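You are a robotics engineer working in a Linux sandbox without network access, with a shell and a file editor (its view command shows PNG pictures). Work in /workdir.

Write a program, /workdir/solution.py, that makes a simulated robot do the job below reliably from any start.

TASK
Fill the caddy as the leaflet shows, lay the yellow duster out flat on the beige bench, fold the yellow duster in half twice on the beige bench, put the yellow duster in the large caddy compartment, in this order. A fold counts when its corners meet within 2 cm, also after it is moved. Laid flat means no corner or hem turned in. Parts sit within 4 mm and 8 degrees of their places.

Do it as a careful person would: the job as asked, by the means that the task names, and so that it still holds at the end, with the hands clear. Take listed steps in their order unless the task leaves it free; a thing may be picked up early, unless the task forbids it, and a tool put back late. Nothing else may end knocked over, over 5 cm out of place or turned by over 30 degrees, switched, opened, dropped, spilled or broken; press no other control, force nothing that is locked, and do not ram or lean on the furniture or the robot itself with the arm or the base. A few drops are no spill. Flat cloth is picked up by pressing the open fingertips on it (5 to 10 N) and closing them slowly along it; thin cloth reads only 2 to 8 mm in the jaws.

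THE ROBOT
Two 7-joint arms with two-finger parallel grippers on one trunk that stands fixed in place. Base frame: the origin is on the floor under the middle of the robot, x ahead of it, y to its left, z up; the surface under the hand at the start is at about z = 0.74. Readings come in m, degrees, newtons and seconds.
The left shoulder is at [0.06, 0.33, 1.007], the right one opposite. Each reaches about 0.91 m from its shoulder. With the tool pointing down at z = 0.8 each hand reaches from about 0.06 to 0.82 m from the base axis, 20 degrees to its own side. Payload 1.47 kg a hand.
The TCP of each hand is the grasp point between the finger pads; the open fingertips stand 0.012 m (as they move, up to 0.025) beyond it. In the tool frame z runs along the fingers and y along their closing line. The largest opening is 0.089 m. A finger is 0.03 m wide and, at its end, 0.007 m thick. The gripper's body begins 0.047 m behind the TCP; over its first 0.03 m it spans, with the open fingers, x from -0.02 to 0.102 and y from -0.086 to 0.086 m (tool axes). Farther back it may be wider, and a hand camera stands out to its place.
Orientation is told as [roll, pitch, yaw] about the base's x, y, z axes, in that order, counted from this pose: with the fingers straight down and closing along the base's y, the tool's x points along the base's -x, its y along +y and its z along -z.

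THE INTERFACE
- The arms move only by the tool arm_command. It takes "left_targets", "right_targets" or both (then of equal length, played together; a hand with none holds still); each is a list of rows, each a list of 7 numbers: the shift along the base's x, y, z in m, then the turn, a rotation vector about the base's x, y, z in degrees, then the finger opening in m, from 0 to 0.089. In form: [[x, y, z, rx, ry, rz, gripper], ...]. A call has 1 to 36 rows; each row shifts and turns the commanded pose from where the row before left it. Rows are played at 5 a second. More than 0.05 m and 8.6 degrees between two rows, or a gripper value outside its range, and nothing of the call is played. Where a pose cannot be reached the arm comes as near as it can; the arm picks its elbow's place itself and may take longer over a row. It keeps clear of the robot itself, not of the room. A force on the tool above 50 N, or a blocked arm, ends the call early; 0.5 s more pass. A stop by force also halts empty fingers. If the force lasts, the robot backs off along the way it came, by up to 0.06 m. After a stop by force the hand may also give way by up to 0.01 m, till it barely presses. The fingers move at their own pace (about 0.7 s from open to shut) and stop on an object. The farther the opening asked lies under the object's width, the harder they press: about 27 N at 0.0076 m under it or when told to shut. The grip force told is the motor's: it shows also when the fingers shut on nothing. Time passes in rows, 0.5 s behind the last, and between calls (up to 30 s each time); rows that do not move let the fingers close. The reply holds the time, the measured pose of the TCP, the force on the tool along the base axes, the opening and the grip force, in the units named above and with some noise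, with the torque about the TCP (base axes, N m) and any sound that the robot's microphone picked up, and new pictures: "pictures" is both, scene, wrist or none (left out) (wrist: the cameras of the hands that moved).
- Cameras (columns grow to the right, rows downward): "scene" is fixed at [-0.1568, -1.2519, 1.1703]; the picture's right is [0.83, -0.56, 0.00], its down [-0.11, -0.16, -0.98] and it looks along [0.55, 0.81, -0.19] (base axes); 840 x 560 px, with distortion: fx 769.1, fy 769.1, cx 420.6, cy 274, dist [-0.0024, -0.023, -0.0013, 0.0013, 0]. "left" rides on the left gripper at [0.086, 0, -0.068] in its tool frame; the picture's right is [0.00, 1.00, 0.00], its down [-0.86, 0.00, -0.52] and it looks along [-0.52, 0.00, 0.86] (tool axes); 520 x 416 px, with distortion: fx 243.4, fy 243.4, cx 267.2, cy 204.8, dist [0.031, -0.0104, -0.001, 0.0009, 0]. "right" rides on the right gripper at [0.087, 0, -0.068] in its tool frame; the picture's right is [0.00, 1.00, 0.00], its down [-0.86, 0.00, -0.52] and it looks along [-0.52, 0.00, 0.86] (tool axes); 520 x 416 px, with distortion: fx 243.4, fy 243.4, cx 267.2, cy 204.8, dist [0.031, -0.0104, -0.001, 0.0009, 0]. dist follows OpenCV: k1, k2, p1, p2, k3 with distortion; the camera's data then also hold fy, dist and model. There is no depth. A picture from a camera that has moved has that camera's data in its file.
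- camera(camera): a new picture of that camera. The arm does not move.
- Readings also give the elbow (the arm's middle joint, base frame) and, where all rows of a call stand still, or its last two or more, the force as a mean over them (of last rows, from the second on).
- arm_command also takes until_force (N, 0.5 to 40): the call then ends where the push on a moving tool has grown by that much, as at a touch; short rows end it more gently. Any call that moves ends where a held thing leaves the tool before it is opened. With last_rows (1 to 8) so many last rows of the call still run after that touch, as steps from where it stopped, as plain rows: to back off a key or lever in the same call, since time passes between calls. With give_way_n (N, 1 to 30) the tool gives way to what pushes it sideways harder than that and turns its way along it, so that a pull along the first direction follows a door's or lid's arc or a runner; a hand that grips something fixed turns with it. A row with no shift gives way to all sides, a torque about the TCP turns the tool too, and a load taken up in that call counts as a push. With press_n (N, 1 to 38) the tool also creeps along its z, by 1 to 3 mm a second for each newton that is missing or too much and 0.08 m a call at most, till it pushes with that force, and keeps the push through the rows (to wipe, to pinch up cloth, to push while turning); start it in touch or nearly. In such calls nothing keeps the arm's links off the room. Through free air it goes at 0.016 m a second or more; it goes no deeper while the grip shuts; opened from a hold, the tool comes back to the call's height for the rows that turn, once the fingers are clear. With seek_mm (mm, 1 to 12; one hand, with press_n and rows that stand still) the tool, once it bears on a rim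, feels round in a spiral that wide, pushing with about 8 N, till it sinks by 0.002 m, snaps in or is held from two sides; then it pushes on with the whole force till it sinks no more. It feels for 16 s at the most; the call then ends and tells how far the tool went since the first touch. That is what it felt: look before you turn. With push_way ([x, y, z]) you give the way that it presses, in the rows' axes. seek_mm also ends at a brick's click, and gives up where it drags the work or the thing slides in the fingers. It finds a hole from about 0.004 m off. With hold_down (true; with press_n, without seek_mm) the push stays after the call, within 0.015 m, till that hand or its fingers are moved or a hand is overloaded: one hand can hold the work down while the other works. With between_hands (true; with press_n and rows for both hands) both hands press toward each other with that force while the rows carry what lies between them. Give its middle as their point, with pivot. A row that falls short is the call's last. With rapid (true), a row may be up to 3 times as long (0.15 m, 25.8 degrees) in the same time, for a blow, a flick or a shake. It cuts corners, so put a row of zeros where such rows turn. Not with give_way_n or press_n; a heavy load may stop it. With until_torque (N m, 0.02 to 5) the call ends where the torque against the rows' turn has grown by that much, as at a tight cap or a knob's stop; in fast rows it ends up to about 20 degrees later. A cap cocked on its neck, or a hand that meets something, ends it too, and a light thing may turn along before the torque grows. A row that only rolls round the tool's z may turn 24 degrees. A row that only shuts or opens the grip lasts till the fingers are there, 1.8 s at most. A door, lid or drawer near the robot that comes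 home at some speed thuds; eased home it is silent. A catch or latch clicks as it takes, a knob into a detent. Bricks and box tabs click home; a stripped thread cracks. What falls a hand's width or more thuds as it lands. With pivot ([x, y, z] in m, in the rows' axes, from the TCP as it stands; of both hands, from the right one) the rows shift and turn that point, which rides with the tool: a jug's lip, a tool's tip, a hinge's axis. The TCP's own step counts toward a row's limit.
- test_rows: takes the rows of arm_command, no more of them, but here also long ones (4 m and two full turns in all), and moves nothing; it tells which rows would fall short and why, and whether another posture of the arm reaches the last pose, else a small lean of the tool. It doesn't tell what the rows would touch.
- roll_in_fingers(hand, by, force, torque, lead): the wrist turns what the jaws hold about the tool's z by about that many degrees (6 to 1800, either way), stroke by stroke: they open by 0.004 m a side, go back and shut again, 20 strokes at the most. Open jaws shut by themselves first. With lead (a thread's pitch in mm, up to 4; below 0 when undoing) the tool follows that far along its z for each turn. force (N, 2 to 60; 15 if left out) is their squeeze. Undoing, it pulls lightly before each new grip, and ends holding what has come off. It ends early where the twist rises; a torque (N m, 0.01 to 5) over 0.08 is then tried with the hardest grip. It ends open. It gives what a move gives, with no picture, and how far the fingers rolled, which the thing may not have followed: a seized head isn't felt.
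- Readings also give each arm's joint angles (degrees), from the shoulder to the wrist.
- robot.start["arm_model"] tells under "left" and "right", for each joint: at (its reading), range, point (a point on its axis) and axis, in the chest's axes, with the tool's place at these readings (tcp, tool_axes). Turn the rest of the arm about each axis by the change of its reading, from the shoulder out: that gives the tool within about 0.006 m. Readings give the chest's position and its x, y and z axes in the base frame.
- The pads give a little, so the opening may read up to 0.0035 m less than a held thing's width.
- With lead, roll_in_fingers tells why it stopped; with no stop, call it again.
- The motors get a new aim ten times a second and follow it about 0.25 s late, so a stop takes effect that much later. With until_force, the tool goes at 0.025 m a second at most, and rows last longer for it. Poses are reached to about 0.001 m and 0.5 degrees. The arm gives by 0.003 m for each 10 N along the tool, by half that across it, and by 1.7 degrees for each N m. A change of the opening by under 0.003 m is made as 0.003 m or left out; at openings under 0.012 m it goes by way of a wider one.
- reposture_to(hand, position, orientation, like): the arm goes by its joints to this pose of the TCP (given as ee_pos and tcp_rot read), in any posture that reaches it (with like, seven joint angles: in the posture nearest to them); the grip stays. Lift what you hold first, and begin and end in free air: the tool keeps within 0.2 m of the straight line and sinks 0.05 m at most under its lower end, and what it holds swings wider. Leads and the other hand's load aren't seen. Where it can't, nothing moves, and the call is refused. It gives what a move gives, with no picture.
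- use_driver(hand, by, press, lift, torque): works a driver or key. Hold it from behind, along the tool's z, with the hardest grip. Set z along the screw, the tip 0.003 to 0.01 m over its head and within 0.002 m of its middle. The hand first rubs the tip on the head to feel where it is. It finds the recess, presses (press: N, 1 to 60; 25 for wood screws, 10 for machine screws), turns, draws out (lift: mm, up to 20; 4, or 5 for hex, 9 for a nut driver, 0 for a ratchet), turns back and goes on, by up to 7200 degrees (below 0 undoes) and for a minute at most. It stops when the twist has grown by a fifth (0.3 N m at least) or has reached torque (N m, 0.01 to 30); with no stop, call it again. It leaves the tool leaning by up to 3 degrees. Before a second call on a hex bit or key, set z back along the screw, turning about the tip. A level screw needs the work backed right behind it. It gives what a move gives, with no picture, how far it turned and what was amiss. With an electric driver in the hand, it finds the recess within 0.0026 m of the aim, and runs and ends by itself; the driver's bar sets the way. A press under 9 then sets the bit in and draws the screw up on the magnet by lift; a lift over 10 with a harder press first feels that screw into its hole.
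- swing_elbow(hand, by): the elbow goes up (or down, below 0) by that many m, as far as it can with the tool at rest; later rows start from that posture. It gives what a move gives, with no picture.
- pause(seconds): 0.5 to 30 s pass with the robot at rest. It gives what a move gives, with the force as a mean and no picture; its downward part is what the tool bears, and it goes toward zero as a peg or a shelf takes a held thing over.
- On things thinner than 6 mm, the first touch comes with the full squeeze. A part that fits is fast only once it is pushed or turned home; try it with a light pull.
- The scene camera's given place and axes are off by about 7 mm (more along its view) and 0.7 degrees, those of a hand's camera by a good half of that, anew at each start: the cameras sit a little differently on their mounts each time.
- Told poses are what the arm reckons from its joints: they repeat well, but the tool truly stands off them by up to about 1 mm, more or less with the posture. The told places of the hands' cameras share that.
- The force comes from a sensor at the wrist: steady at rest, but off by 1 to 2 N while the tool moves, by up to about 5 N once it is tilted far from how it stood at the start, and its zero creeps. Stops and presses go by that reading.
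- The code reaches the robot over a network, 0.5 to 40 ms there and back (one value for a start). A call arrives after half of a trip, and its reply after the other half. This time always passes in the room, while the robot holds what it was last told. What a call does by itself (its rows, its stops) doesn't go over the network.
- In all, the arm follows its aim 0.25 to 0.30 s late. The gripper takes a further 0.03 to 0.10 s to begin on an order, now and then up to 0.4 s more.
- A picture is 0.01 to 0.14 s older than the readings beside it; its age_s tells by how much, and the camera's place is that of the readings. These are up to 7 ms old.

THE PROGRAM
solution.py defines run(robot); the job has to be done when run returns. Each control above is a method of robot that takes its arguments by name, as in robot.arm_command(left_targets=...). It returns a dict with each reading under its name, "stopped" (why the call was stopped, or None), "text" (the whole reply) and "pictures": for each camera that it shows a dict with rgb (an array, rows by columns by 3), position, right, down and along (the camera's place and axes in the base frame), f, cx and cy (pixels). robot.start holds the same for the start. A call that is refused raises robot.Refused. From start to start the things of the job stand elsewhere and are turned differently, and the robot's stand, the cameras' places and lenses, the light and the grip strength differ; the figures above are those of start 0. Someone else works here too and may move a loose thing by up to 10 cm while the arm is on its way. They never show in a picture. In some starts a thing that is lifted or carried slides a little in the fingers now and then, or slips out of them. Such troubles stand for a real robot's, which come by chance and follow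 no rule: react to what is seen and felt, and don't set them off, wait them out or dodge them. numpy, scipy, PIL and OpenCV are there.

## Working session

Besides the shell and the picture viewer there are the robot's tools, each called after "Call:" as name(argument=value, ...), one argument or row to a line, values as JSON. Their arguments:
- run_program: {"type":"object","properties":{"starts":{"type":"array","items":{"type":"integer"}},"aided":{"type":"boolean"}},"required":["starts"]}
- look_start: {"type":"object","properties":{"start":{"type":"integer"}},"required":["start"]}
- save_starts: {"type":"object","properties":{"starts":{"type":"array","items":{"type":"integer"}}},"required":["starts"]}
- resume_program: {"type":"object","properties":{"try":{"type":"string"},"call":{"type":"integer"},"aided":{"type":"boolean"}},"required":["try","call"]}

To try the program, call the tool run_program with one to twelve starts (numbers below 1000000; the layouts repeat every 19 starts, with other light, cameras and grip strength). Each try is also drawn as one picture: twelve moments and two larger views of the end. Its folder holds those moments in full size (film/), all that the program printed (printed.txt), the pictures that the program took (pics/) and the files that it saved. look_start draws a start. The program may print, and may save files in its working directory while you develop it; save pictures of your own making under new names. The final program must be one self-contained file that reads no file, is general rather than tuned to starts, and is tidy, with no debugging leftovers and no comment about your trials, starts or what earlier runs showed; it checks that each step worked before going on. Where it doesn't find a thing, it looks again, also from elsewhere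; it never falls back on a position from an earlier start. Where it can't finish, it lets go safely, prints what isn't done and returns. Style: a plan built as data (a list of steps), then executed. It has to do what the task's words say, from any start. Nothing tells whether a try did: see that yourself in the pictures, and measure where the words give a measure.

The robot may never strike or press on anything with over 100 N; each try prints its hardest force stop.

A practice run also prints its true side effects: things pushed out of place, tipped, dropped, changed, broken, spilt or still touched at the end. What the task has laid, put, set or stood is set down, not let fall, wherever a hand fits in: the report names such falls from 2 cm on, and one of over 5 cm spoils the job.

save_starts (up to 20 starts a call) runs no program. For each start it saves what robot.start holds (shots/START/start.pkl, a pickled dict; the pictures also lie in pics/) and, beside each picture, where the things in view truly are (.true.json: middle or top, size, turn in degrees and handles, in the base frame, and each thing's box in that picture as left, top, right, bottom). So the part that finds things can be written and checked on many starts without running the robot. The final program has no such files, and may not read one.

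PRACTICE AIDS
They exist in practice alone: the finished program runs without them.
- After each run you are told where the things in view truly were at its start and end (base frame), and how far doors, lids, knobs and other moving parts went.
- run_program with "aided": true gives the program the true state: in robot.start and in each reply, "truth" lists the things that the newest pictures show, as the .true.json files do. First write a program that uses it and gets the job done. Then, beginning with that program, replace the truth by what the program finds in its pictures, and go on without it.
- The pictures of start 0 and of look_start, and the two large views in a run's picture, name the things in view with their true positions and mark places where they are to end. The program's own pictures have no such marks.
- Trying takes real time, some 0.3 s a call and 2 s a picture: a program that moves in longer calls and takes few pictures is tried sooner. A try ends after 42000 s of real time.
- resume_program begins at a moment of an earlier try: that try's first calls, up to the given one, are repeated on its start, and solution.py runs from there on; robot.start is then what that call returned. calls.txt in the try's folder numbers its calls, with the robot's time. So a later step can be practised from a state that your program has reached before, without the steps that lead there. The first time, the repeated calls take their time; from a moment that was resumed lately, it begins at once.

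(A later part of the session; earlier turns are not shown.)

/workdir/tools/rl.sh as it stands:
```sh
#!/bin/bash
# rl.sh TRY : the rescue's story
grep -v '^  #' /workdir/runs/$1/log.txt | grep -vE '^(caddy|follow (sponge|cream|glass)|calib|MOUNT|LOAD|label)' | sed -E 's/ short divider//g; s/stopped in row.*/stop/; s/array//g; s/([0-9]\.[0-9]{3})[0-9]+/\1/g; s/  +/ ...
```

```bash
cd /workdir && cat src/60_caddy.py
```

```text
# ---------------------------------------------------------------- filling the caddy

SLOT_SIDEWAYS = (0.0008, -0.0008, 0.0016, -0.0016, 0.0025, -0.0025)
SLOT_LENGTHWISE = (0.0022, -0.0022, 0.0045, -0.0045, 0.0)
MEETING_FROM_EDGE, MEETING_AXES = vec(0.19, 0.02, 1.01), tool(-90, -45)


class Packer:
    """Moves the kit's parts with the left hand."""

    def __init__(self, hands, scene):
        self.hands = hands
        self.scene = scene
        self.shunned, self.doubted, self.drags = None, None, 0

    def fit(self, part):
        """Brings the part to its place in the caddy and checks it there."""
        scene, corrections = self.scene, 0
        for _ in range(24):
            missing, lie = self.missing_before(part), scene.fallen.get(part)
            try:
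                if not lie and part not in scene.where:
                    scene.hunt(part)
                elif missing and not (lie and scene.in_caddy(lie.middle)):
                    self.fit(missing[0])
                elif lie:
                    self.rescue(part)
                elif not self.placed(part):
                    self.move(part)
                elif self.sits_right(part, corrections):
                    return
                else:
                    corrections += 1
                    (self.correct if part in LOOSE and corrections % 4 else self.move)(part)
            except Lost as lost:
                print(f"Looking again: {lost}.")
                scene.forget(part)
        raise Trouble(f"the {part.name} is not in its place")

    def review(self):
        """Checks that the loose parts are still in their places; puts right what is not, and checks again."""
        self.hands.rise_and_open(LEFT)
        for _ in range(2):
            views = self.views_of(CLEANER)
            astray = [part for part in LOOSE if not (self.measure(part, views) and self.within(part, 0.0027, 6))]
            if not astray:
                return
            for part in astray:
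                self.fit(part)

    def within(self, part, distance, angle):
        miss = self.scene.home(part).sees(self.scene.where[part])
        return norm(miss.centre) < distance and abs(wrap(miss.yaw, 180 if part in DIVIDERS else 360)) < angle

    def placed(self, part):
        return part in self.scene.where and self.within(part, 0.015, 25)

    def missing_before(self, part):
        return [earlier for earlier in KIT[:KIT.index(part)] if not self.placed(earlier)]

    def views_of(self, part):
        """Pictures of a part's place in the caddy from three sides, by which the caddy is found anew."""
        target = at(self.scene.home(part).centre, BENCH + 0.06)
        out = self.hands.arm[LEFT].outward(target)
        views = self.scene.close_ups(target, (60 - out, 180, 300 - out))
        self.scene.measure_caddy(views)
        return views

    def measure(self, part, views):
        """Measures how the part stands at about its last known place; tells whether it does."""
        scene = self.scene
        if part not in scene.where or not scene.follow(part, views, 8):
            return False
        pose = scene.where[part]
        if part.shape.round:
            yaw, strength = label_yaw(part.shape, scene.uncovered(views, pose.centre, part), pose)
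            log('label',round(strength,2))  #DEV
            pose.yaw = yaw if strength > 0.2 else pose.yaw
        log('SITS',part.name,scene.home(part).sees(pose),'true',terr(part,tpose('caddy').then(part.home)))  #DEV
        return True

    def sits_right(self, part, corrections):
        if not self.measure(part, self.views_of(part)):
            raise Lost(f"the {part.name} does not stand where it was put")
        ease = 1.8 if part in DIVIDERS else min(1 + 0.25 * corrections, 1.5)
        return self.within(part, 0.0018 * ease, 4 * ease)

    def choose(self, part):
        scene = self.scene
        return choose_grip(self.hands, part, scene.where[part], part.turned_to(scene.home(part)), scene.obstacles(part))

    def move(self, part):
        """Takes a standing part and puts it in its place. One that cannot be taken so is treated as fallen."""
        hands, scene = self.hands, self.scene
        views = scene.read_label(part) if part.shape.round else []
        choice = self.choose(part)
        if choice is None:
            pose = scene.where.pop(part)
            scene.fallen[part] = Lie(pose.world(part.shape.middle), pose.axes, part.shape.middle)
            return
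        grip, goal, lift = choice
        log('PLAN',part.name,scene.where[part],goal,lift,grip.point,yaw_and_lean(grip.axes))  #DEV
        self.take(part, grip, lift, views)
        tin(hands,part,grip,'lifted')  #DEV
        hands.travel(LEFT, *grip.on(goal, lift))
        self.put(part, grip, scene.caddy.sees(goal), lift)

    def take(self, part, grip, lift, views):
        """Takes a standing part, after looks on the way down; where they were wrong before, it goes by the search."""
        hands, scene = self.hands, self.scene
        planned = scene.where[part]
        found_again = self.doubted and norm(self.doubted.centre - planned.centre) < 0.003
        if hands.posture(LEFT, *grip.on(planned, 0.05), OPEN) is None:
            hands.grip([LEFT], grip.jaws.approach)
        hands.come_down_to(LEFT, *grip.on(planned, 0.12))
        for up in (0.12, 0.05):
            hands.go(LEFT, Aim(*grip.on(scene.where[part], up)), Aim())
            view = hands.look(LEFT)
            if not scene.follow(part, [view]) or norm(scene.where[part].centre - planned.centre) > 0.008:
                self.doubted = scene.where[part] = planned
                if not found_again:
                    raise Lost(f"the {part.name} is not where it was")
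        if views:
            scene.follow(part, [view, *views])
        pose = scene.where[part]
        hands.grip([LEFT], grip.jaws.approach, 4)
        if part in DIVIDERS and room_for(grip, pose, scene.caddy.world(CADDY.body)) < 0.003:
            self.lower(grip, pose, [(0.023, 0.002)], 3.0)
            for opening in (0.024, 0.034, grip.jaws.approach):
                hands.grip([LEFT], opening)
        self.close_on(part, grip, pose)
        self.lift_off(part, grip, pose, lift)

    def close_on(self, part, grip, pose):
        if self.lower(grip, pose, [(0.0, 0.004)], 3.0) > 0.004:
            raise Lost(f"the fingers do not get down round the {part.name}")
        self.hands.grip([LEFT], grip.jaws.shut, 4)
        tin(self.hands,part,grip,'gripped')  #DEV

    def lift_off(self, part, grip, pose, lift):
        """Lifts the part, unless it is so heavy that it must be taking something else along."""
        hands, start = self.hands, self.hands.aim[LEFT].place
        self.scene.forget(part)
        unloaded = min(hands.force(LEFT)[2], 0.0)
        hands.shift(LEFT, UP * 0.03, step=0.01)
        log('LOAD',part.name,round(unloaded-hands.force(LEFT)[2],1),hands.force(LEFT)[2])  #DEV
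        if unloaded - hands.force(LEFT)[2] > (5.0 if part.shape.round else 2.0):
            hands.go(LEFT, Aim(start), step=0.005)
            hands.grip([LEFT], grip.jaws.approach)
            raise Lost(f"the {part.name} is stuck")
        hands.go(LEFT, Aim(*grip.on(pose, lift)))
        self.check_hold(part, grip)

    def check_hold(self, part, grip, hand=LEFT):
        if self.hands.holds(hand) and self.hands.width(hand) > grip.jaws.width + 0.008:
            self.hands.let_go(hand)
        if not self.hands.holds(hand):
            log('LOST',part.name,self.hands.place(hand),self.hands.width(hand),self.hands.squeeze(hand))  #DEV
            raise Lost(f"the {part.name} is not in the hand")

    def lower(self, grip, pose, stages, force):
        """Lowers the tool through the stages (height, step a row) until it touches; tells its height over the pose."""
        place, axes = grip.on(pose)
        heights = [self.hands.aim[LEFT].place[2] - place[2]]
        self.hands.go(LEFT, Aim(place + UP * heights[0], axes))
        for height, step in stages:
            heights += list(np.linspace(heights[-1], height, max(math.ceil((heights[-1] - height) / step), 0) + 1)[1:])
        self.hands.go(LEFT, *[Aim(place + UP * height) for height in heights], until_force=force)
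        return self.hands.place(LEFT)[2] - place[2]

    def slot_in(self, part, grip, inside):
        """Feels for the slot: first lengthwise past the caddy's rim, then sideways between the ribs."""
        hands, goal = self.hands, self.scene.caddy.then(inside)
        ribs = 0.043 if part is LONG else 0.021
        if part is not LONG:
            off_wall = self.scene.caddy.then(replace(inside, y=inside.y + 0.002))
            self.lower(grip, off_wall, [(0.04, 0.003), (0.034, 0.005)], 2.0)
        sideways, lengthwise, offset = list(SLOT_SIDEWAYS), list(SLOT_LENGTHWISE), Pose(0, 0, 0)
        while True:
            height = self.lower(grip, goal.then(offset), [(ribs + 0.007, 0.002), (ribs - 0.004, 0.0008)], 2.0)
            if not hands.reading["stopped"]:
                height = self.lower(grip, goal.then(offset), [(0.01, 0.003), (-0.005, 0.0015)], 4.0)
                if height > 0.004:
                    height = self.lower(grip, goal.then(offset), [(0.0, 0.001)], 10.0)
            log('DOWN',part.name,offset,round(height,4),hands.reading['left_torque'])  #DEV
            self.check_hold(part, grip)
            if height < 0.016:
                return True
            hands.shift(LEFT, UP * max(ribs + 0.004 - height, 0.007 if height > 0.041 else 0.004))
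            if height > max(ribs + 0.0025, 0.041) and lengthwise:
                offset.y = lengthwise.pop(0)
            elif sideways:
                offset.x = sideways.pop(0)
            else:
                return False

    def sight_caddy(self, part, grip, inside, lift):
        """Finds the caddy anew from above the part's place, with the part in the hand."""
        hands = self.hands
        hands.go(LEFT, Aim(*grip.on(self.scene.caddy.then(inside), lift)), Aim())
        held = grip.holding(part.shape.body, hands.place(LEFT), hands.axes(LEFT))
        return self.scene.find_caddy([hands.look(LEFT).without([held])])

    def sink(self, part, grip, inside):
        """Lowers the part into its place; tells whether it got down there."""
        goal = self.scene.caddy.then(inside)
        self.hands.go(LEFT, Aim(*grip.on(goal, 0.09)), Aim(*grip.on(goal, 0.068)))
        self.check_hold(part, grip)
        if part in DIVIDERS:
            return self.slot_in(part, grip, inside)
        return self.lower(grip, goal, [(0.016, 0.005), (-0.005, 0.0015)], 2.0) < 0.035

    def put(self, part, grip, inside, lift):
        self.check_hold(part, grip)
        seen = any(self.sight_caddy(part, grip, inside, height) for height in (min(lift, 0.1), 0.15))
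        if seen and self.sink(part, grip, inside):
            self.release(part, grip, self.scene.caddy.then(inside))
        else:
            tin(self.hands,part,grip,'blocked')  #DEV
            self.lift_off(part, grip, self.scene.caddy.then(inside), 0.12)
            self.set_aside(part, grip)

    def release(self, part, grip, goal):
        hands = self.hands
        tin(hands,part,grip,'down')  #DEV
        self.check_hold(part, grip)
        hands.grip([LEFT], grip.jaws.width + (0.005 if part is PAD else 0.01))
        hands.shift(LEFT, UP * 0.04, step=0.02)
        hands.go(LEFT, Aim(*grip.on(goal, 0.12), OPEN))
        self.scene.where[part] = goal

    def correct(self, part):
        """Shifts a loose part that stands nearly right, without lifting it out."""
        choice = self.choose(part)
        if choice is None:
            return
        (grip, goal, _), start = choice, self.scene.where[part]
        self.hands.come_down_to(LEFT, *grip.on(start, 0.06))
        self.hands.grip([LEFT], grip.jaws.approach, 4)
        self.close_on(part, grip, start)
        self.hands.go(LEFT, Aim(*grip.on(start, 0.005)), Aim(*grip.on(goal, 0.005)), step=0.003, spin=4.0)
        self.lower(grip, goal, [(-0.005, 0.001)], 2.0)
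        self.release(part, grip, goal)

    def rescue(self, part):
        """Brings a fallen part a move nearer to standing on a free spot."""
        lie, plans = self.scene.fallen[part], Rescue(self.hands, self.scene, part, self.shunned)
        move, self.shunned = plans.first_move(lie), None
        if move is None:
            return self.make_room(part, lie, plans)
        grip, goal, lift = move
        self.shunned = grip.jaws
        log('RESCUE',part.name,grip.jaws,grip.point,yaw_and_lean(grip.on(lie)[1]),goal and (goal.middle,yaw_and_lean(grip.on(goal)[1])),lift)  #DEV
        if not self.reach_for(grip, lie, 0.007 * (grip.jaws is EDGES)):
            raise Lost(f"the fingers do not get down round the {part.name}")
        if self.hands.reading["stopped"]:
            growth = tip_length(grip.jaws.width) - tip_length(grip.jaws.approach)
            self.hands.shift(LEFT, (0.001 - growth) * self.hands.axes(LEFT)[:, 2])
        self.hands.grip([LEFT], grip.jaws.shut, 4)
        tin(self.hands,part,grip,'gripped')  #DEV
        stance, upright = stance_of(part.shape, lie, 25)
        if stance == 0 and part in DIVIDERS:
            lie = replace(lie.shifted(UP * 0.002), axes=upright)
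            self.hands.go(LEFT, Aim(*grip.on(lie)), step=0.003, spin=3.0)
        self.lift_off(part, grip, lie, lift or 0.09)
        self.shunned = None
        tin(self.hands,part,grip,'lifted')  #DEV
        if goal is None:
            return self.put_from_edges(part, grip)
        self.hands.travel(LEFT, *grip.on(goal, lift))
        self.set_down(part, grip, goal)

    def make_room(self, part, lie, plans):
        """Draws a part to where it has more room, or takes out a divider that hems it in."""
        scene, drag = self.scene, plans.push_along(lie) or plans.freeing_drag(lie)
        hemmed_in = part in DIVIDERS and scene.in_caddy(lie.middle) and scene.caddy.local(lie.middle)[1] < LONG.home.y
        for neighbour in filter(self.placed, DIVIDERS[::-1]) if hemmed_in and not drag else ():
            choice = self.choose(neighbour)
            if choice:
                log('CLEAR',neighbour.name)  #DEV
                self.take(neighbour, choice[0], choice[2], [])
                return self.set_aside(neighbour, choice[0])
        drag, self.drags = drag or plans.roomiest_drag(lie), self.drags + 1
        if drag is None or self.drags > 8:
            raise Trouble(f"the {part.name} lies where it cannot be taken")
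        self.drag(part, lie, *drag)

    def reach_for(self, grip, lie, beyond):
        """Goes to the grip along the tool's axis, and so much beyond, or to a touch; tells whether it got near."""
        hands, (place, axes) = self.hands, grip.on(lie)
        hands.rise(LEFT)
        hands.grip([LEFT], grip.jaws.approach, 4)
        hands.come_down_to(LEFT, place - 0.05 * axes[:, 2], axes)
        ways = np.concatenate([np.arange(-0.046, -0.015, 0.004), np.linspace(-0.015, beyond, 20)])
        hands.go(LEFT, *[Aim(place + way * axes[:, 2]) for way in ways], until_force=2.5)
        short = (place - hands.place(LEFT)) @ axes[:, 2]
        log('REACH',round(short,4),hands.reading['stopped'])  #DEV
        if short > 0.009:
            hands.go(LEFT, Aim(place - 0.05 * axes[:, 2]), step=0.01)
        return short <= 0.009

    def drag(self, part, lie, touch, shift, from_behind=False):
        """Draws or pushes a part along with the shut fingertips. Where a divider sticks, its edges are not to be tried."""
        hands = self.hands
        log('DRAG',part.name,shift,yaw_and_lean(touch.on(lie)[1]))  #DEV
        if self.reach_for(touch, lie, 0.0 if from_behind else 0.022):
            guard = {"until_force": 3.0} if from_behind else {"press_n": 2.0, "push_way": [0, 0, -1]}
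            hands.shift(LEFT, shift, step=0.004, **guard)
            hands.shift(LEFT, UP * 0.04, step=0.01)
        hands.rise_and_open(LEFT)
        self.scene.study(part, lie.middle + shift)
        if part in self.scene.fallen and norm(self.scene.fallen[part].middle - lie.middle) < 0.004:
            self.shunned = EDGES

    def put_from_edges(self, part, edges):
        """Brings a divider that is held by its edges to its place, or sets it aside if its turn has not come."""
        home = self.scene.home(part)
        choice = choose_grip(self.hands, part, home, [home], self.scene.obstacles(part),
                             lambda grip: overhangs(part.shape, grip)[1] > 0.057)
        if choice is None:
            raise Trouble(f"the place of the {part.name} cannot be reached")
        faces, _, lift = choice
        self.hand_over(part, edges, faces)
        if self.missing_before(part):
            return self.set_aside(part, faces)
        self.hands.come_down_to(LEFT, *faces.on(home, lift))
        self.put(part, faces, part.home, lift)

    def hand_over(self, part, edges, faces):
        """The right hand takes a divider by its end and turns it cut corners down, and the left changes its grip."""
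        hands, shape, (toward, _, deeper) = self.hands, part.shape, MEETING_AXES.T
        meeting = MEETING_FROM_EDGE + AHEAD * self.scene.edge
        near_end, far_end = (meeting + way * shape.body[:, 1].max() * toward for way in (1, -1))
        hold, flat = far_end - (tip_length(FACES.width) - 0.018) * toward, turn(toward * -90) @ tool(90, -45)
        hands.come_down_to(LEFT, *edges.on(Lie(meeting, MEETING_AXES @ np.round(edges.axes).T, shape.middle)))
        self.check_hold(part, edges)
        try:
            hands.grip([RIGHT], 0.04)
            hands.come_down_to(RIGHT, hold - 0.06 * toward, flat)
            hands.go(RIGHT, Aim(hold), step=0.004, until_force=3.0)
            hands.grip([RIGHT], 0.0, 4)
            self.check_hold(part, faces, RIGHT)
            hands.grip([LEFT], EDGES.approach + 0.006)
            hands.shift(LEFT, -0.05 * hands.axes(LEFT)[:, 2], step=0.015)
            hands.go(LEFT, Aim(near_end - 0.05 * toward - 0.07 * deeper, MEETING_AXES), Aim())
            beyond, side = read_end(hands.look(LEFT), near_end, MEETING_AXES)
            upright = MEETING_AXES @ tool(yaw_and_lean(faces.axes)[0]).T
            place, axes = faces.on(Lie(meeting + beyond * toward, upright, shape.middle))
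            hands.move({RIGHT: [Aim(hold, turn(toward * 90 * side) @ flat)],
                        LEFT: [Aim(place - 0.05 * axes[:, 2], axes, 0.03)]})
            hands.go(LEFT, Aim(place), step=0.004, until_force=3.0)
            hands.grip([LEFT], 0.0, 4)
            if hands.holds(LEFT):
                hands.grip([RIGHT], 0.03)
            hands.shift(RIGHT, -0.07 * toward, step=0.015)
        finally:
            hands.let_go(RIGHT)
            hands.park(RIGHT)
        self.check_hold(part, faces)
        tin(hands,part,faces,'handed')  #DEV

    def set_aside(self, part, grip):
        """Stands the part in the hand on a free spot, to be taken anew from there."""
        goal = Rescue(self.hands, self.scene, part).stand_for(grip)
        log('ASIDE',part.name,goal.middle,yaw_and_lean(grip.on(goal)[1]))  #DEV
        self.hands.come_down_to(LEFT, *grip.on(goal, 0.09))
        self.set_down(part, grip, goal)

    def set_down(self, part, grip, goal):
        """Sets the part down on a free spot. A divider first settles on its edge between the loosened fingers."""
        hands = self.hands
        self.check_hold(part, grip)
        self.lower(grip, goal, [(0.03, 0.005), (-0.015, 0.0015)], 2.0)
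        tin(hands,part,grip,'down')  #DEV
        self.check_hold(part, grip)
        for opening in (0.007, 0.0, 0.007) if part in DIVIDERS else ():
            hands.grip([LEFT], opening)
        hands.grip([LEFT], grip.jaws.approach, 4)
        hands.shift(LEFT, -0.05 * hands.axes(LEFT)[:, 2], step=0.01)
        hands.rise_and_open(LEFT)
        self.scene.study(part, goal.middle)
```

```bash
cd /workdir && cat src/00_head.py src/10_hands.py
```

```text
"""Fill a cleaning caddy, then spread, fold and stow a duster, with two arms and their hand cameras."""
import copy
import math
from contextlib import suppress
from dataclasses import dataclass, replace
from functools import partial
from itertools import pairwise, permutations, product
from typing import Callable

import cv2
import numpy as np
from scipy import ndimage
from scipy.optimize import least_squares
from scipy.spatial import ConvexHull, cKDTree
from scipy.spatial.transform import Rotation

LEFT, RIGHT = HANDS = ("left", "right")
SHOULDER = {LEFT: np.array([0.06, 0.33, 1.007]), RIGHT: np.array([0.06, -0.33, 1.007])}
TOOL_DOWN = np.diag([-1.0, 1.0, -1.0])
CAMERA_IN_TOOL = np.array([0.086, 0.0, -0.068])
CAMERA_TILT = 31.0
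OPEN = 0.089
AHEAD, ACROSS, UP = np.eye(3)

BENCH, BENCH_DEPTH = 0.74, 0.6
BEIGE = np.array([1.08, 1.0, 0.82])
CADDY_HALF = np.array([0.103, 0.153])
CADDY_FLOOR = BENCH + 0.003
CADDY_RIM = BENCH + 0.05
CLEAR = BENCH + 0.21


class Trouble(Exception):
    """A step could not be done."""


class Lost(Trouble):
    """Something is not where it was thought to be, in the hand or on the bench."""


# ---------------------------------------------------------------- geometry

def vec(*values):
    return np.array(values, float)


def at(point, z):
    return vec(point[0], point[1], z)


def heading(degrees):
    return vec(math.cos(math.radians(degrees)), math.sin(math.radians(degrees)), 0.0)


def bearing(vector):
    return math.degrees(math.atan2(vector[1], vector[0]))


def level(vector):
    """The horizontal unit vector along the given one."""
    return at(vector, 0.0) / max(math.hypot(vector[0], vector[1]), 1e-9)


def left_of(vector):
    return vec(-vector[1], vector[0], 0.0)


def norm(vector):
    return float(np.linalg.norm(vector))


def wrap(degrees, period=360.0):
    return (degrees + period / 2) % period - period / 2


def turn(vector):
    return Rotation.from_rotvec(vector, degrees=True).as_matrix()


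def tool(yaw, pitch=0.0, roll=0.0):
    """The tool's axes; the camera is on the side opposite to the yaw's heading."""
    return Rotation.from_euler("xyz", [roll, pitch, yaw], degrees=True).as_matrix() @ TOOL_DOWN


def leaning(yaw, lean):
    return turn(at(lean, 0.0)) @ tool(yaw)


def yaw_and_lean(axes):
    back = -axes[:, 2]
    lean = level(np.cross(UP, back)) * math.degrees(math.atan2(math.hypot(back[0], back[1]), back[2]))
    return bearing(-(turn(-lean) @ axes)[:, 0]), lean


def tip_length(opening):
    """How far the fingertips stand beyond the TCP."""
    return math.sqrt(0.055 ** 2 - (opening / 2 - 0.009) ** 2) - 0.030


def box(xs, ys, zs):
    return np.array([(x, y, z) for x in xs for y in ys for z in zs], float)


def rings(*profile, count=24):
    """Points on circles about the z axis, each given by its radius and its height over the bench."""
    return np.array([heading(angle) * radius + UP * (BENCH + height)
                     for radius, height in profile for angle in np.arange(count) * 360 / count])


def gripper_blocks(opening):
    """Blocks in the tool's frame that hold the pads, fingers, knuckles and links, the body, wrist and camera."""
    pad, finger, knuckle = opening / 2 + vec(0.007, 0.012, 0.032)
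    link, tip = opening * 0.4 + 0.051, tip_length(opening)
    return np.array([[(-0.016, 0.016), (-pad, pad), (-0.02, tip)],
                     [(-0.016, 0.016), (-finger, finger), (-0.02, tip - 0.009)],
                     [(-0.016, 0.016), (-knuckle, knuckle), (-0.035, -0.01)],
                     [(-0.016, 0.016), (-link, link), (-0.1, -0.03)],
                     [(-0.03, 0.03), (-0.054, 0.054), (-0.1, -0.045)],
                     [(-0.053, 0.04), (-0.05, 0.05), (-0.2, -0.085)],
                     [(0.03, 0.108), (-0.013, 0.013), (-0.125, -0.058)]])


def finger_parts(opening):
    """The corners, in the tool's frame, of what the hand's camera sees of both fingers."""
    parts = []
    for (xs, (_, outer), zs), inner in zip(gripper_blocks(opening), vec(0.5, 0.5, 0.5, 0.25) * opening):
        parts += [box(xs, (side * inner, side * outer), zs) for side in (-1, 1)]
    return parts


def gripper_corners(place, axes, opening):
    return np.concatenate([box(*block) for block in gripper_blocks(opening)]) @ axes.T + place


def gripper_gaps(place, axes, opening, points, first_block=0):
    """Each point's distance from the gripper."""
    blocks, local = gripper_blocks(opening)[first_block:], ((points - place) @ axes)[:, None]
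    beyond = np.maximum(blocks[:, :, 0] - local, local - blocks[:, :, 1])
    return (np.linalg.norm(np.maximum(beyond, 0), axis=2) + np.minimum(beyond.max(2), 0)).min(1)


@dataclass
class Pose:
    """A place and a turn on the bench, or so much above it."""
    x: float
    y: float
    yaw: float
    lift: float = 0.0

    @property
    def centre(self):
        return vec(self.x, self.y, self.lift)

    @property
    def axes(self):
        return turn(UP * self.yaw)

    def world(self, points):
        return np.asarray(points, float) @ self.axes.T + self.centre

    def local(self, points):
        return (np.asarray(points, float) - self.centre) @ self.axes

    def then(self, inner):
        """The pose on the bench of something given in this one's frame."""
        return Pose(*self.world(inner.centre)[:2], self.yaw + inner.yaw, self.lift + inner.lift)

    def sees(self, other):
        """The other pose in this one's frame."""
        x, y, lift = self.local(other.centre)
        return Pose(x, y, wrap(other.yaw - self.yaw), lift)


@dataclass
class Lie:
    """Any place and turn of a thing: where its own point `own` is, and its axes."""
    middle: np.ndarray
    axes: np.ndarray
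    own: np.ndarray

    @property
    def centre(self):
        return at(self.middle, 0.0)

    def world(self, points):
        return (points - self.own) @ self.axes.T + self.middle

    def shifted(self, shift):
        return replace(self, middle=self.middle + shift)


# ---------------------------------------------------------------- moving

class Arm:
    """The joints of one arm, to choose postures with the elbow upright and to foresee reach."""

    def __init__(self, hand, model, chest):
        self.hand = hand
        self.side = 1 if hand == LEFT else -1
        self.rest = np.array(model["at"], float)
        self.points = np.array([*model["point"], model["tcp"]], float) + chest
        self.spins = np.array(model["axis"], float)
        self.axes = np.array(model["tool_axes"], float).T

    def outward(self, place):
        return bearing(place - SHOULDER[self.hand])

    def forward(self, joints):
        """The joints' places and the TCP, the joints' axes, and the tool's axes."""
        points, spins, axes = self.points.copy(), self.spins.copy(), np.eye(3)
        for k, own in enumerate(turn(self.spins * (joints - self.rest)[:, None])):
            spins[k] = axes @ self.spins[k]
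            axes = axes @ own
            points[k + 1] = points[k] + axes @ (self.points[k + 1] - self.points[k])
        return points, spins, axes @ self.axes

    def solve(self, place, axes):
        """Joint angles for the pose, well within the joints' ends and with the hand off the shoulder; or None."""
        out = self.outward(place - 0.25 * axes[:, 2])
        wrist = (yaw_and_lean(axes)[0] - out) % 360 - 180
        joints, free = vec(-self.side * out, 10, 0, 105, 0, 65, self.side * wrist), [0, 1, 3, 4, 5, 6]
        for _ in range(25):
            points, spins, now = self.forward(joints)
            error = np.concatenate([place - points[7], 0.3 * Rotation.from_matrix(axes @ now.T).as_rotvec()])
            if norm(error) < 1e-4:
                fine = 42 < joints[3] < min(170, 232 + joints[1]) and joints[5] > 12 and abs(joints[6]) < 165
                return joints if fine and abs(joints[4]) < 90 else None
            slopes = np.hstack([np.cross(spins, points[7] - points[:7]), 0.3 * spins])[free].T
            change = np.degrees(np.linalg.solve(slopes.T @ slopes + 2e-5 * np.eye(6), slopes.T @ error))
            joints[free] += change * min(1.0, 25 / np.abs(change).max())
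        return None

    def drawn_in(self, joints, distance):
        """The posture with the tool so much nearer to the shoulder, if there is one."""
        points, _, axes = self.forward(joints)
        nearer = self.solve(points[7] - distance * heading(self.outward(points[7])), axes) if distance else None
        return joints if nearer is None else nearer

    def leftmost(self, joints, play=0.0):
        """How far the housings of the elbow, given so much play, and of the wrist stand out along y."""
        points, spins, _ = self.forward(joints)
        return max(points[k, 1] + length * spins[k, 1] + radius * math.sqrt(max(1 - spins[k, 1] ** 2, 0)) + more
                   for k, length, radius, more in ((3, 0.13, 0.045, play), (5, 0.088, 0.035, 0.0)))


@dataclass
class Aim:
    """A waypoint of one hand; what is left out stays as it is."""
    place: np.ndarray = None
    axes: np.ndarray = None
    opening: float = None


class Hands:
    """Both arms: their latest readings, their moves and their cameras."""

    def __init__(self, robot):
        self.robot = robot
        self.reading = robot.start
        self.arm = {hand: Arm(hand, robot.start["arm_model"][hand], robot.start["chest position"]) for hand in HANDS}
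        self.aim = {hand: Aim(self.place(hand), self.axes(hand), OPEN) for hand in HANDS}
        self.mount = {hand: np.zeros(6) for hand in HANDS}
        self.gains = {hand: np.ones(3) for hand in HANDS}
        self.walls = SHOULDER[LEFT][:2] + vec(0.75, 0.2)
        self.walls[1] -= min(self.wall_gap(LEFT, self.joints(LEFT), OPEN), 0)

    def place(self, hand):
        return np.array(self.reading[hand + "_ee_pos"], float)

    def axes(self, hand):
        roll, pitch, yaw = self.reading[hand + "_tcp_rot"]
        return tool(yaw, pitch, roll)

    def force(self, hand):
        return np.array(self.reading.get(hand + "_mean force", self.reading[hand + "_wrist_force"]), float)

    def width(self, hand):
        return self.reading[hand + "_grip_width"]

    def squeeze(self, hand):
        return self.reading[hand + "_grip_force"]

    def joints(self, hand):
        return np.array(self.reading[hand + "_joint angles"], float)

    def plan(self, paths, step, spin):
        """Rows along the waypoints. The wrist turns the way that keeps the camera from facing its shoulder."""
        rows, state = {hand: [] for hand in paths}, {}
        for hand in paths:
            yaw, lean = yaw_and_lean(self.aim[hand].axes)
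            wound = self.arm[hand].outward(self.place(hand)) + 180 + self.arm[hand].side * self.joints(hand)[6]
            state[hand] = (self.aim[hand].place, wound + wrap(yaw - wound), lean, self.aim[hand].opening)
        for aims in zip(*paths.values()):
            before, count = dict(state), 1
            for hand, aim in zip(paths, aims):
                place, yaw, lean, opening = state[hand]
                place = place if aim.place is None else aim.place
                if aim.axes is not None:
                    (yaw, lean), out = yaw_and_lean(aim.axes), self.arm[hand].outward(place)
                    yaw = out + (yaw - out) % 360
                state[hand] = (place, yaw, lean, opening if aim.opening is None else aim.opening)
                angle = math.hypot(yaw - before[hand][1], norm(lean - before[hand][2]))
                count = max(count, math.ceil(max(norm(place - before[hand][0]) / step, angle / spin) - 1e-6))
            for hand in paths:
                (start, yaw0, lean0, _), (place, yaw, lean, opening) = before[hand], state[hand]
                stages = [leaning(yaw0 + (yaw - yaw0) * k, lean0 + (lean - lean0) * k)
                          for k in np.linspace(0, 1, count + 1)]
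                for last, following in pairwise(stages):
                    twist = Rotation.from_matrix(following @ last.T).as_rotvec(degrees=True)
                    rows[hand].append([float(value) for value in (*(place - start) / count, *twist, opening)])
        return rows

    def note_aim(self, hand, place, axes, opening):
        """Keeps track of the commanded pose, from which rows count; the readings take out its drift."""
        shift, twist = self.place(hand) - place, Rotation.from_matrix(self.axes(hand) @ axes.T).as_rotvec(degrees=True)
        trust = 1.0 if norm(shift) > 0.002 or norm(twist) > 1.0 else 0.3
        self.aim[hand] = Aim(place + trust * shift, turn(trust * twist) @ axes, opening)

    def play(self, rows, **options):
        """Plays the rows; tells whether all of them were played."""
        for first in range(0, len(next(iter(rows.values()))), 36):
            parts = {hand: its_rows[first:first + 36] for hand, its_rows in rows.items()}
            self.reading = self.robot.arm_command(**{hand + "_targets": parts[hand] for hand in parts}, **options)
            for hand, part in parts.items():
                passed = [(self.aim[hand].place, self.aim[hand].axes)]
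                for row in np.repeat(part, 10, 0) / 10:
                    passed.append((passed[-1][0] + row[:3], turn(row[3:6]) @ passed[-1][1]))
                if self.reading["stopped"]:
                    passed.sort(key=lambda pose: -norm(pose[0] - self.place(hand)))
                self.note_aim(hand, *passed[-1], part[-1][6])
            if self.reading["stopped"] or "out of reach" in self.reading["text"]:
                return False
        return True

    def move(self, paths, step=0.04, spin=8.0, **options):
        return self.play(self.plan(paths, step, spin), **options)

    def go(self, hand, *aims, **options):
        return self.move({hand: aims}, **options)

    def shift(self, hand, offset, **options):
        return self.go(hand, Aim(self.aim[hand].place + offset), **options)

    def wait(self, hands, rows=2):
        return self.move({hand: [Aim()] * rows for hand in hands})

    def grip(self, hands, opening, rows=3):
        return self.move({hand: [Aim(opening=opening)] * rows for hand in hands})

    def wall_gap(self, hand, joints, opening, play=0.0):
        """How far the arm stays from the wall behind the bench and from the one at its left end."""
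        points, _, axes = self.arm[hand].forward(joints)
        gaps = self.walls - gripper_corners(points[7], axes, opening)[:, :2]
        return min(gaps.min(), self.walls[1] - self.arm[hand].leftmost(joints, play))

    def posture(self, hand, place, axes, opening=OPEN):
        """Joint angles for the pose that keep the arm off the walls even if its elbow drifts; or None."""
        joints = self.arm[hand].solve(place, axes)
        return joints if joints is not None and self.wall_gap(hand, joints, opening, 0.025) > 0 else None

    def route(self, hand, start, goal, opening):
        """The postures to pass between two; near a wall the arm first swings or draws away from it."""
        options = []
        for draw, swing in product((0, 0.05, 0.1), range(0, 50, 5)):
            detour = [self.arm[hand].drawn_in(joints, draw) + swing * np.eye(7)[0] for joints in (start, goal)]
            way = [start, *detour, goal] if swing or draw else [start, goal]
            gaps = [self.wall_gap(hand, stage, opening) for leg in pairwise(way) for stage in np.linspace(*leg, 14)]
            options.append((min(gaps), way))
            if min(gaps) >= min(gaps[0], gaps[-1], 0):
                return way
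        return max(options, key=lambda option: option[0])[1]

    def travel(self, hand, place, axes):
        """A long way through free air, by the joints; tells whether the hand kept what it held.

        A way that is refused is gone in rows, but only where the elbow has room to swing out."""
        goal = self.arm[hand].solve(place, axes)
        if goal is None:
            raise Trouble(f"the {hand} hand cannot reach {np.round(place, 2)}")
        for joints in self.route(hand, self.joints(hand), goal, self.aim[hand].opening)[1:]:
            points, _, its_axes = self.arm[hand].forward(joints)
            angles = Rotation.from_matrix(its_axes @ TOOL_DOWN).as_euler("xyz", degrees=True)
            try:
                self.reading = self.robot.reposture_to(hand=hand, position=points[7].tolist(),
                                                       orientation=angles.tolist(), like=joints.tolist())
                self.note_aim(hand, points[7], its_axes, self.aim[hand].opening)
            except self.robot.Refused as refusal:
                if min(self.wall_gap(hand, end, 0.0, 0.12) for end in (self.joints(hand), joints)) < 0:
                    raise Lost(f"the {hand} arm finds no way beside the wall") from refusal
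                self.go(hand, Aim(points[7], its_axes))
            if "left the tool" in str(self.reading["stopped"]):
                return False
            if self.reading["stopped"]:
                raise Lost(f"something is in the way of the {hand} hand")
        return True

    def rise(self, hand, z=CLEAR):
        """Goes up to the height; where the arm is too short for that, it draws in on the way."""
        place, path = self.aim[hand].place, []
        for height in np.arange(z, place[2] + 0.004, -0.03)[::-1]:
            for _ in range(3):
                if self.arm[hand].solve(at(place, height), self.axes(hand)) is None and norm(place[:2]) > 0.6:
                    place = place + 0.01 * level(SHOULDER[hand] - place)
            path.append(Aim(at(place, height)))
        return not path or self.go(hand, *path)

    def rise_and_open(self, hand):
        """Goes up and opens the fingers wide, after a step away from the walls if they need the room."""
        self.rise(hand)
        lack = np.maximum(gripper_corners(self.place(hand), self.axes(hand), OPEN)[:, :2].max(0) - self.walls, 0)
        self.go(hand, Aim(self.aim[hand].place - at(lack, 0.0)), *[Aim(opening=OPEN)] * 2)

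    def come_down_to(self, hand, place, axes):
        """Travels at a clear height to above the pose, or as near to that as the arm reaches, and goes down to it."""
        over = at(place, max(place[2], CLEAR + 0.1 * (1 + axes[2, 2])))
        for _ in range(10):
            if self.arm[hand].solve(over, axes) is None:
                over = over + 0.01 * level(SHOULDER[hand] - place)
        self.rise(hand)
        return self.travel(hand, over, axes) and (norm(over - place) < 0.001 or self.go(hand, Aim(place, axes)))

    def holds(self, hand):
        return self.width(hand) > 0.0015 and self.squeeze(hand) > 1.2

    def let_go(self, hand):
        """Sets down what the hand may hold, right under it, and opens it."""
        if self.holds(hand):
            self.go(hand, Aim(at(self.aim[hand].place, BENCH + 0.03)), step=0.004, until_force=3.0)
            self.grip([hand], min(self.width(hand) + 0.025, OPEN))

    def park(self, hand):
        self.rise(hand)
        self.travel(hand, SHOULDER[hand] + vec(0.33, -0.2 * (hand == RIGHT), 0.05), tool(180.0))

    def look(self, hand):
        fingers = [part @ self.axes(hand).T + self.place(hand) for part in finger_parts(self.width(hand))]
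        return View(self.robot.camera(camera=hand)["pictures"][hand], self.mount[hand], self.gains[hand], fingers)

    def balance(self, hand, view, bench):
        """Takes the colour cast out of the camera's pictures, by points that mostly lie on bare bench."""
        pixels = view.project(bench)
        if view.shows(pixels).any():
            colour = np.median(view.sample(view.smooth, pixels)[view.shows(pixels)], 0)
            self.gains[hand] *= BEIGE * colour[1] / colour

    def look_from(self, hand, place, axes):
        """A picture taken at rest with the tool at that pose."""
        self.rise(hand)
        self.travel(hand, place, axes)
        self.wait([hand], 1)
        return self.look(hand)

    def look_at(self, hand, target, yaw, slant, distance):
        """A picture of the target along about that heading and that far from straight down; None if out of reach."""
        for change, its_slant in product((0, 15, -15, 30, -30), np.radians((slant, slant - 8))):
            sight = heading(yaw + change) * math.sin(its_slant) - UP * math.cos(its_slant)
            axes = tool(yaw + change, max(CAMERA_TILT - 8 - slant, 0))
            place = target - distance * sight - axes @ CAMERA_IN_TOOL
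            place = place - sight * max(CLEAR - place[2], 0) / -sight[2]
            if self.posture(hand, place, axes) is not None:
                return self.look_from(hand, place, axes)
        return None
```

```bash
cd /workdir && tools/rl.sh 120_start605 | head -80; grep -n -i "stop" runs/120_start605/log.txt | grep -v -i "until\|touch" | cut -c1-220 | head -20
```

```text
follow long divider 1 1.0 (344.0,510.2,-0.01) (0.0,-0.2,0.01)
follow long divider 1 1.0 (343.8,510.2,-0.04) (0.2,-0.2,0.04)
INHAND long divider gripped [-0.2 0.2 -0.9] yaw 0 tilt 0 w 0.002 22.4 
DROP long divider 0.63 [([5, -45, 49], -179.0, 14)]
follow long divider 6 0.34 (523.3,463.4,89.56) (1.6,-1.7,-178.56)
LOCATE 70 0.9 [0.520 0.465 0.790] 167
LOCATE 142 0.91 [0.521 0.465 0.790] 167
STUDY long divider at [0.522 0.465 0.79 ] err [-3.2 0.1 1.5] tilt 167/14
follow long divider 11 0.41 (528.0,462.7,87.96,z11) (2.2,3.1,-176.96)
RESCUE long divider J(0.003) [0. 0. 0.744] (0.575, ([ 0.626, -13.43 , 0. ])) (([0.406, 0.265, 0.762 ]), (169.421, ([0., 0., 0.]))) 0.09
REACH -0.000 None
INHAND long divider gripped [-2.7 0.7 1.2] yaw -180 tilt 14 w 0.002 21.8 BIG
INHAND long divider lifted [-3. 0.7 -0.1] yaw -180 tilt 10 w 0.002 22.4 BIG
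INHAND long divider down [-3.3 -0.3 0.1] yaw 180 tilt 10 w 0.002 21.6 BIG
LOCATE 370 1.0 [0.412 0.287 0.741] 92
STUDY long divider at [0.412 0.287 0.742] err [1.3 0.2 0.5] tilt 92/90
RESCUE long divider J(0.044) [-0.026 0.032 0.765 ] (169.448, ([ 2.747, 14.746, 0. ])) None 0.0
REACH -0.003 stop
INHAND long divider gripped [-1.3 0.2 -0.5] yaw 116 tilt 90 w 0.044 24.6 BIG
INHAND long divider lifted [-1.3 0.3 -0.5] yaw -46 tilt 90 w 0.044 25.1 BIG
CUT 32.0 0.8 17.5 -14.4
INHAND long divider handed [-1.5 0.9 1.1] yaw 0 tilt 44 w 0.002 21.7 BIG
DOWN long divider (0.0,0.0,0.00) 0.046 [-0.02, -0.03, -0.01]
DOWN long divider (0.0,2.2,0.00) 0.049 [0.03, 0.01, -0.01]
DOWN long divider (0.0,-2.2,0.00) 0.003 [-0.03, -0.06, 0.0]
INHAND long divider down [-2.1 -0.6 2.5] yaw 0 tilt 0 w 0.002 21.5 
follow long divider 3 1.0 (521.4,464.9,89.90) (0.1,0.4,0.10)
SITS long divider (-0.0,-0.6,-0.10) true (0.0,0.0,0.00)
FITTED long divider 263
follow far 1 1.0 (378.6,444.3,-0.14) (0.4,-0.3,0.14)
follow far 1 1.0 (378.8,443.9,-0.20) (0.2,0.1,0.20)
INHAND far gripped [-0.1 -0.1 -0.5] yaw 0 tilt 0 w 0.003 21.5 
DROP far 0.25 [([-142, 65, 25], -90.0, 1), ([-123, -70, 11], -90.0, 62)]
follow far 6 0.16 (375.1,442.4,0.11) (22.9,-1.5,-0.11)
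LOCATE 188 0.98 [0.398 0.440 0.752] 108
LOCATE 307 0.97 [0.398 0.440 0.750] 70
STUDY far at [0.398 0.441 0.751] err [ 0.2 -0.4 -0.2] tilt 70/62
DRAG far [ 0. -0.160 -0. ] (-179.999, ([ 0., -0., 0.]))
REACH 0.021 stop
LOCATE 107 0.97 [0.397 0.443 0.750] 112
STUDY far at [0.398 0.443 0.75 ] err [-0.2 2. -0.8] tilt 112/62
DRAG far [-0.000 -0.162 -0. ] (179.969, ([15., 0., 0.]))
REACH -0.000 None
LOCATE 173 0.99 [0.401 0.338 0.743] 93
STUDY far at [0.401 0.338 0.743] err [-1. -2. 2.] tilt 93/90
RESCUE far J(0.044) [ 0.026 -0.017 0.765 ] (91.028, ([-14.996, -0.270, 0. ])) None 0.0
REACH -0.003 stop
INHAND far gripped [-0.7 -0.6 -2. ] yaw 86 tilt 90 w 0.044 25.1 BIG
INHAND far lifted [-1.6 -0.5 -1.9] yaw 84 tilt 90 w 0.044 25.2 BIG
CUT -63.3 0.5 -35.7 27.6
INHAND far handed [-2.5 0.8 0.3] yaw -180 tilt 45 w 0.002 22.8 BIG
DOWN far (0.0,0.0,0.00) 0.001 [-0.02, -0.04, -0.02]
INHAND far down [-1.1 0.3 0.5] yaw 180 tilt 0 w 0.002 22.1 
follow far 3 1.0 (559.7,408.6,1.18) (0.3,0.4,179.82)
SITS far (0.2,-0.1,0.42) true (0.2,0.4,-180.00)
FITTED far 512
follow near 1 1.0 (377.5,576.1,-0.07) (1.5,-0.1,0.07)
follow near 1 1.0 (377.6,575.9,-0.05) (1.4,0.1,0.05)
INHAND near gripped [ 0.2 -0.7 0.6] yaw 0 tilt 0 w 0.002 21.7 
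DROP near 0.2 [([-123, 63, 11], -89.0, 114), ([34, -101, 26], 91.0, 0)]
follow near 6 0.18 (375.9,573.0,0.43) (24.1,-2.1,0.57)
LOCATE 169 0.98 [0.398 0.572 0.749] 115
LOCATE 282 0.98 [0.399 0.572 0.749] 69
STUDY near at [0.399 0.572 0.75 ] err [-1. 1.1 -1.3] tilt 69/114
DRAG near [-0.034 -0.020 0. ] (1.698e-15, ([-0., 0., 0.]))
REACH -0.008 stop
LOCATE 178 1.0 [0.388 0.562 0.755] 88
STUDY near at [0.388 0.563 0.756] err [ 1.3 -0.3 0.6] tilt 88/90
DRAG near [-0.034 0.019 0. ] (-1.984e-15, ([-0., 0., 0.]))
REACH -0.008 stop
LOCATE 179 1.0 [0.361 0.578 0.755] 92
STUDY near at [0.362 0.579 0.756] err [0.5 0.5 0.6] tilt 92/90
RESCUE near J(0.044) [0.026 0.032 0.765 ] (-89.008, ([-14.997, -0.260, 0. ])) None 0.0
REACH -0.006 None
INHAND near gripped [-1.2 -2.1 -5.7] yaw 158 tilt 90 w 0.054 25.0 BIG
INHAND near lifted [-0.2 -1. -1.7] yaw -91 tilt 90 w 0.044 24.1 BIG
CUT -45.7 1.2 -17.9 27.8
INHAND near handed [-0.8 0.4 0.7] yaw 0 tilt 44 w 0.002 21.9 BIG
DOWN near (0.0,0.0,0.00) 0.002 [0.04, -0.02, -0.01]
INHAND near down [-0.9 0.4 1.1] yaw 0 tilt 1 w 0.002 21.9 
114:  #88 138s/162 lower<set_down<rescue l:[0.4061 0.2651 0.7986] [ 0.  0.2 169.4] F[-0.4 -0.4 0.7] T[ 0.  -0.13 -0.03] w0.0027 j[11, -3, 0, 153, 0, 30, 0] stopped in row 25 (left hand): the force on the tool changed by 
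146:  #115 186s/208 reach_for<rescue<fit l:[0.4425 0.2826 0.7649] [ 0.1 -15. 169.5] F[-1. -0.2 0.6] T[ 0.03 -0.12 -0.01] w0.0555 j[9, 16, -1, 133, 0, 46, -3] stopped in row 27 (left hand): the force on the tool changed b
147:REACH -0.0034 stopped in row 27 (left hand): the force on the tool changed by as much as was asked; the commanded pose now lies on the row's line, as far along as the tool got
183:  #145 233s/267 lower<slot_in<sink l:[0.5208 0.4645 0.8315] [ 0.  -0.1 179.8] F[-0.2 0.3 0.5] T[-0.02 -0.03 -0.01] w0.0027 j[-14, 13, -2, 125, 1, 42, -17] stopped in row 18 (left hand): the force on the tool changed 
187:  #148 236s/271 lower<slot_in<sink l:[0.5176 0.4638 0.8354] [  0.  -0.2 -179.7] F[-0.3 0.1 0.3] T[ 0.03 0.01 -0.01] w0.0027 j[-14, 12, -3, 125, 1, 43, -16] stopped in row 6 (left hand): the force on the tool changed 
193:  #153 247s/285 lower<slot_in<sink l:[0.5232 0.4644 0.789 ] [ 0.  -0.3 179.8] F[-0.4 0.3 0.1] T[-0.03 -0.06 0. ] w0.0027 j[-14, 19, -2, 125, 1, 36, -17] stopped in row 19 (left hand): the force on the tool changed by
284:  #223 344s/375 reach_for<drag<make_room l:[0.383 0.5141 0.8031] [  0.   0. -179.9] F[-0.2 -0.1 1.5] T[ 0.07 -0.04 -0.01] w0.0 j[-27, 0, -2, 149, 0, 32, -30] stopped in row 9 (left hand): the force on the tool change
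285:REACH 0.0218 stopped in row 9 (left hand): the force on the tool changed by as much as was asked; the commanded pose now lies on the row's line, as far along as the tool got
340:  #269 438s/454 reach_for<rescue<fit l:[0.4016 0.3197 0.7647] [ 0. 15.1 91. ] F[-0.3 0.  0. ] T[-0.01 -0.06 -0.01] w0.056 j[-3, 3, 0, 153, 33, 28, -122] stopped in row 26 (left hand): the force on the tool changed by
341:REACH -0.0033 stopped in row 26 (left hand): the force on the tool changed by as much as was asked; the commanded pose now lies on the row's line, as far along as the tool got
381:  #303 494s/525 lower<slot_in<sink l:[0.5596 0.422 0.787 ] [ -0.3  0.2 -89. ] F[-0.3 0.3 0. ] T[-0.02 -0.04 -0.02] w0.0027 j[-9, 23, -1, 119, 0, 38, 80] stopped in row 13 (left hand): the force on the tool changed by
471:  #372 593s/616 reach_for<drag<make_room l:[0.3991 0.5724 0.7833] [-0.1 0.  0. ] F[-0.2 0.2 -0.2] T[ 0.01 -0.02 -0.02] w0.0 j[-35, 10, -1, 140, 0, 30, 144] stopped in row 23 (left hand): the force on the tool changed
472:REACH -0.0083 stopped in row 23 (left hand): the force on the tool changed by as much as was asked; the commanded pose now lies on the row's line, as far along as the tool got
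499:  #395 638s/653 reach_for<drag<make_room l:[0.3881 0.5631 0.781 ] [-0.1 0.1 0.1] F[-0.4 0.2 0.1] T[ 0.02 -0.06 0. ] w0.0 j[-35, 8, 0, 143, 0, 29, 145] stopped in row 23 (left hand): the force on the tool changed by a
500:REACH -0.0083 stopped in row 23 (left hand): the force on the tool changed by as much as was asked; the commanded pose now lies on the row's line, as far along as the tool got
532:  #421 686s/693 lift_off<rescue<fit l:[0.3613 0.6094 0.7846] [ 0.2 -15. -89. ] F[0.1 1.2 0.7] T[-0.14 0.01 -0.03] w0.044 j[-49, 15, 2, 131, 14, 46, 33] stops so far: 1, the hardest at 87 N stopped in row 3 (left hand
534:  #422 687s/694 lift_off<rescue<fit l:[0.3604 0.608 0.7806] [ 0. -15.4 -89. ] F[-0.2 -0.2 0.7] T[-0.01 -0.03 0. ] w0.044 j[-49, 15, 2, 131, 14, 46, 33] stops so far: 2, the hardest at 87 N stopped in row 1 (left hand
537:  #424 689s/697 rise<come_down_to<hand_over l:[0.36  0.6073 0.9501] [ -0.1 -15.3 -89. ] F[-0.3 0.1 -0.5] T[ 0.01 -0.03 -0.02] w0.044 j[-48, -2, 0, 121, 11, 73, 38] stops so far: 2, the hardest at 87 N
538:  #425 691s/700 travel<come_down_to<hand_over l:[0.4207 0.061 1.0064] [ -0.4 -59.9 -89.9] F[-0.3 0.7 -1.5] T[-0.19 -0.02 0.02] w0.044 j[14, -13, 0, 140, 72, 62, 62] stops so far: 2, the hardest at 87 N
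539:  #426 692s/701 grip<hand_over<put_from_edges r:[ 0.3892 -0.5315 1.0571] [  0.2  0.1 -180. ] F[ 0.6 -0.4 -0.8] T[0.06 0.09 0. ] w0.04 j[-30, -18, -1, 121, 0, 77, -31] stops so far: 2, the hardest at 87 N
```

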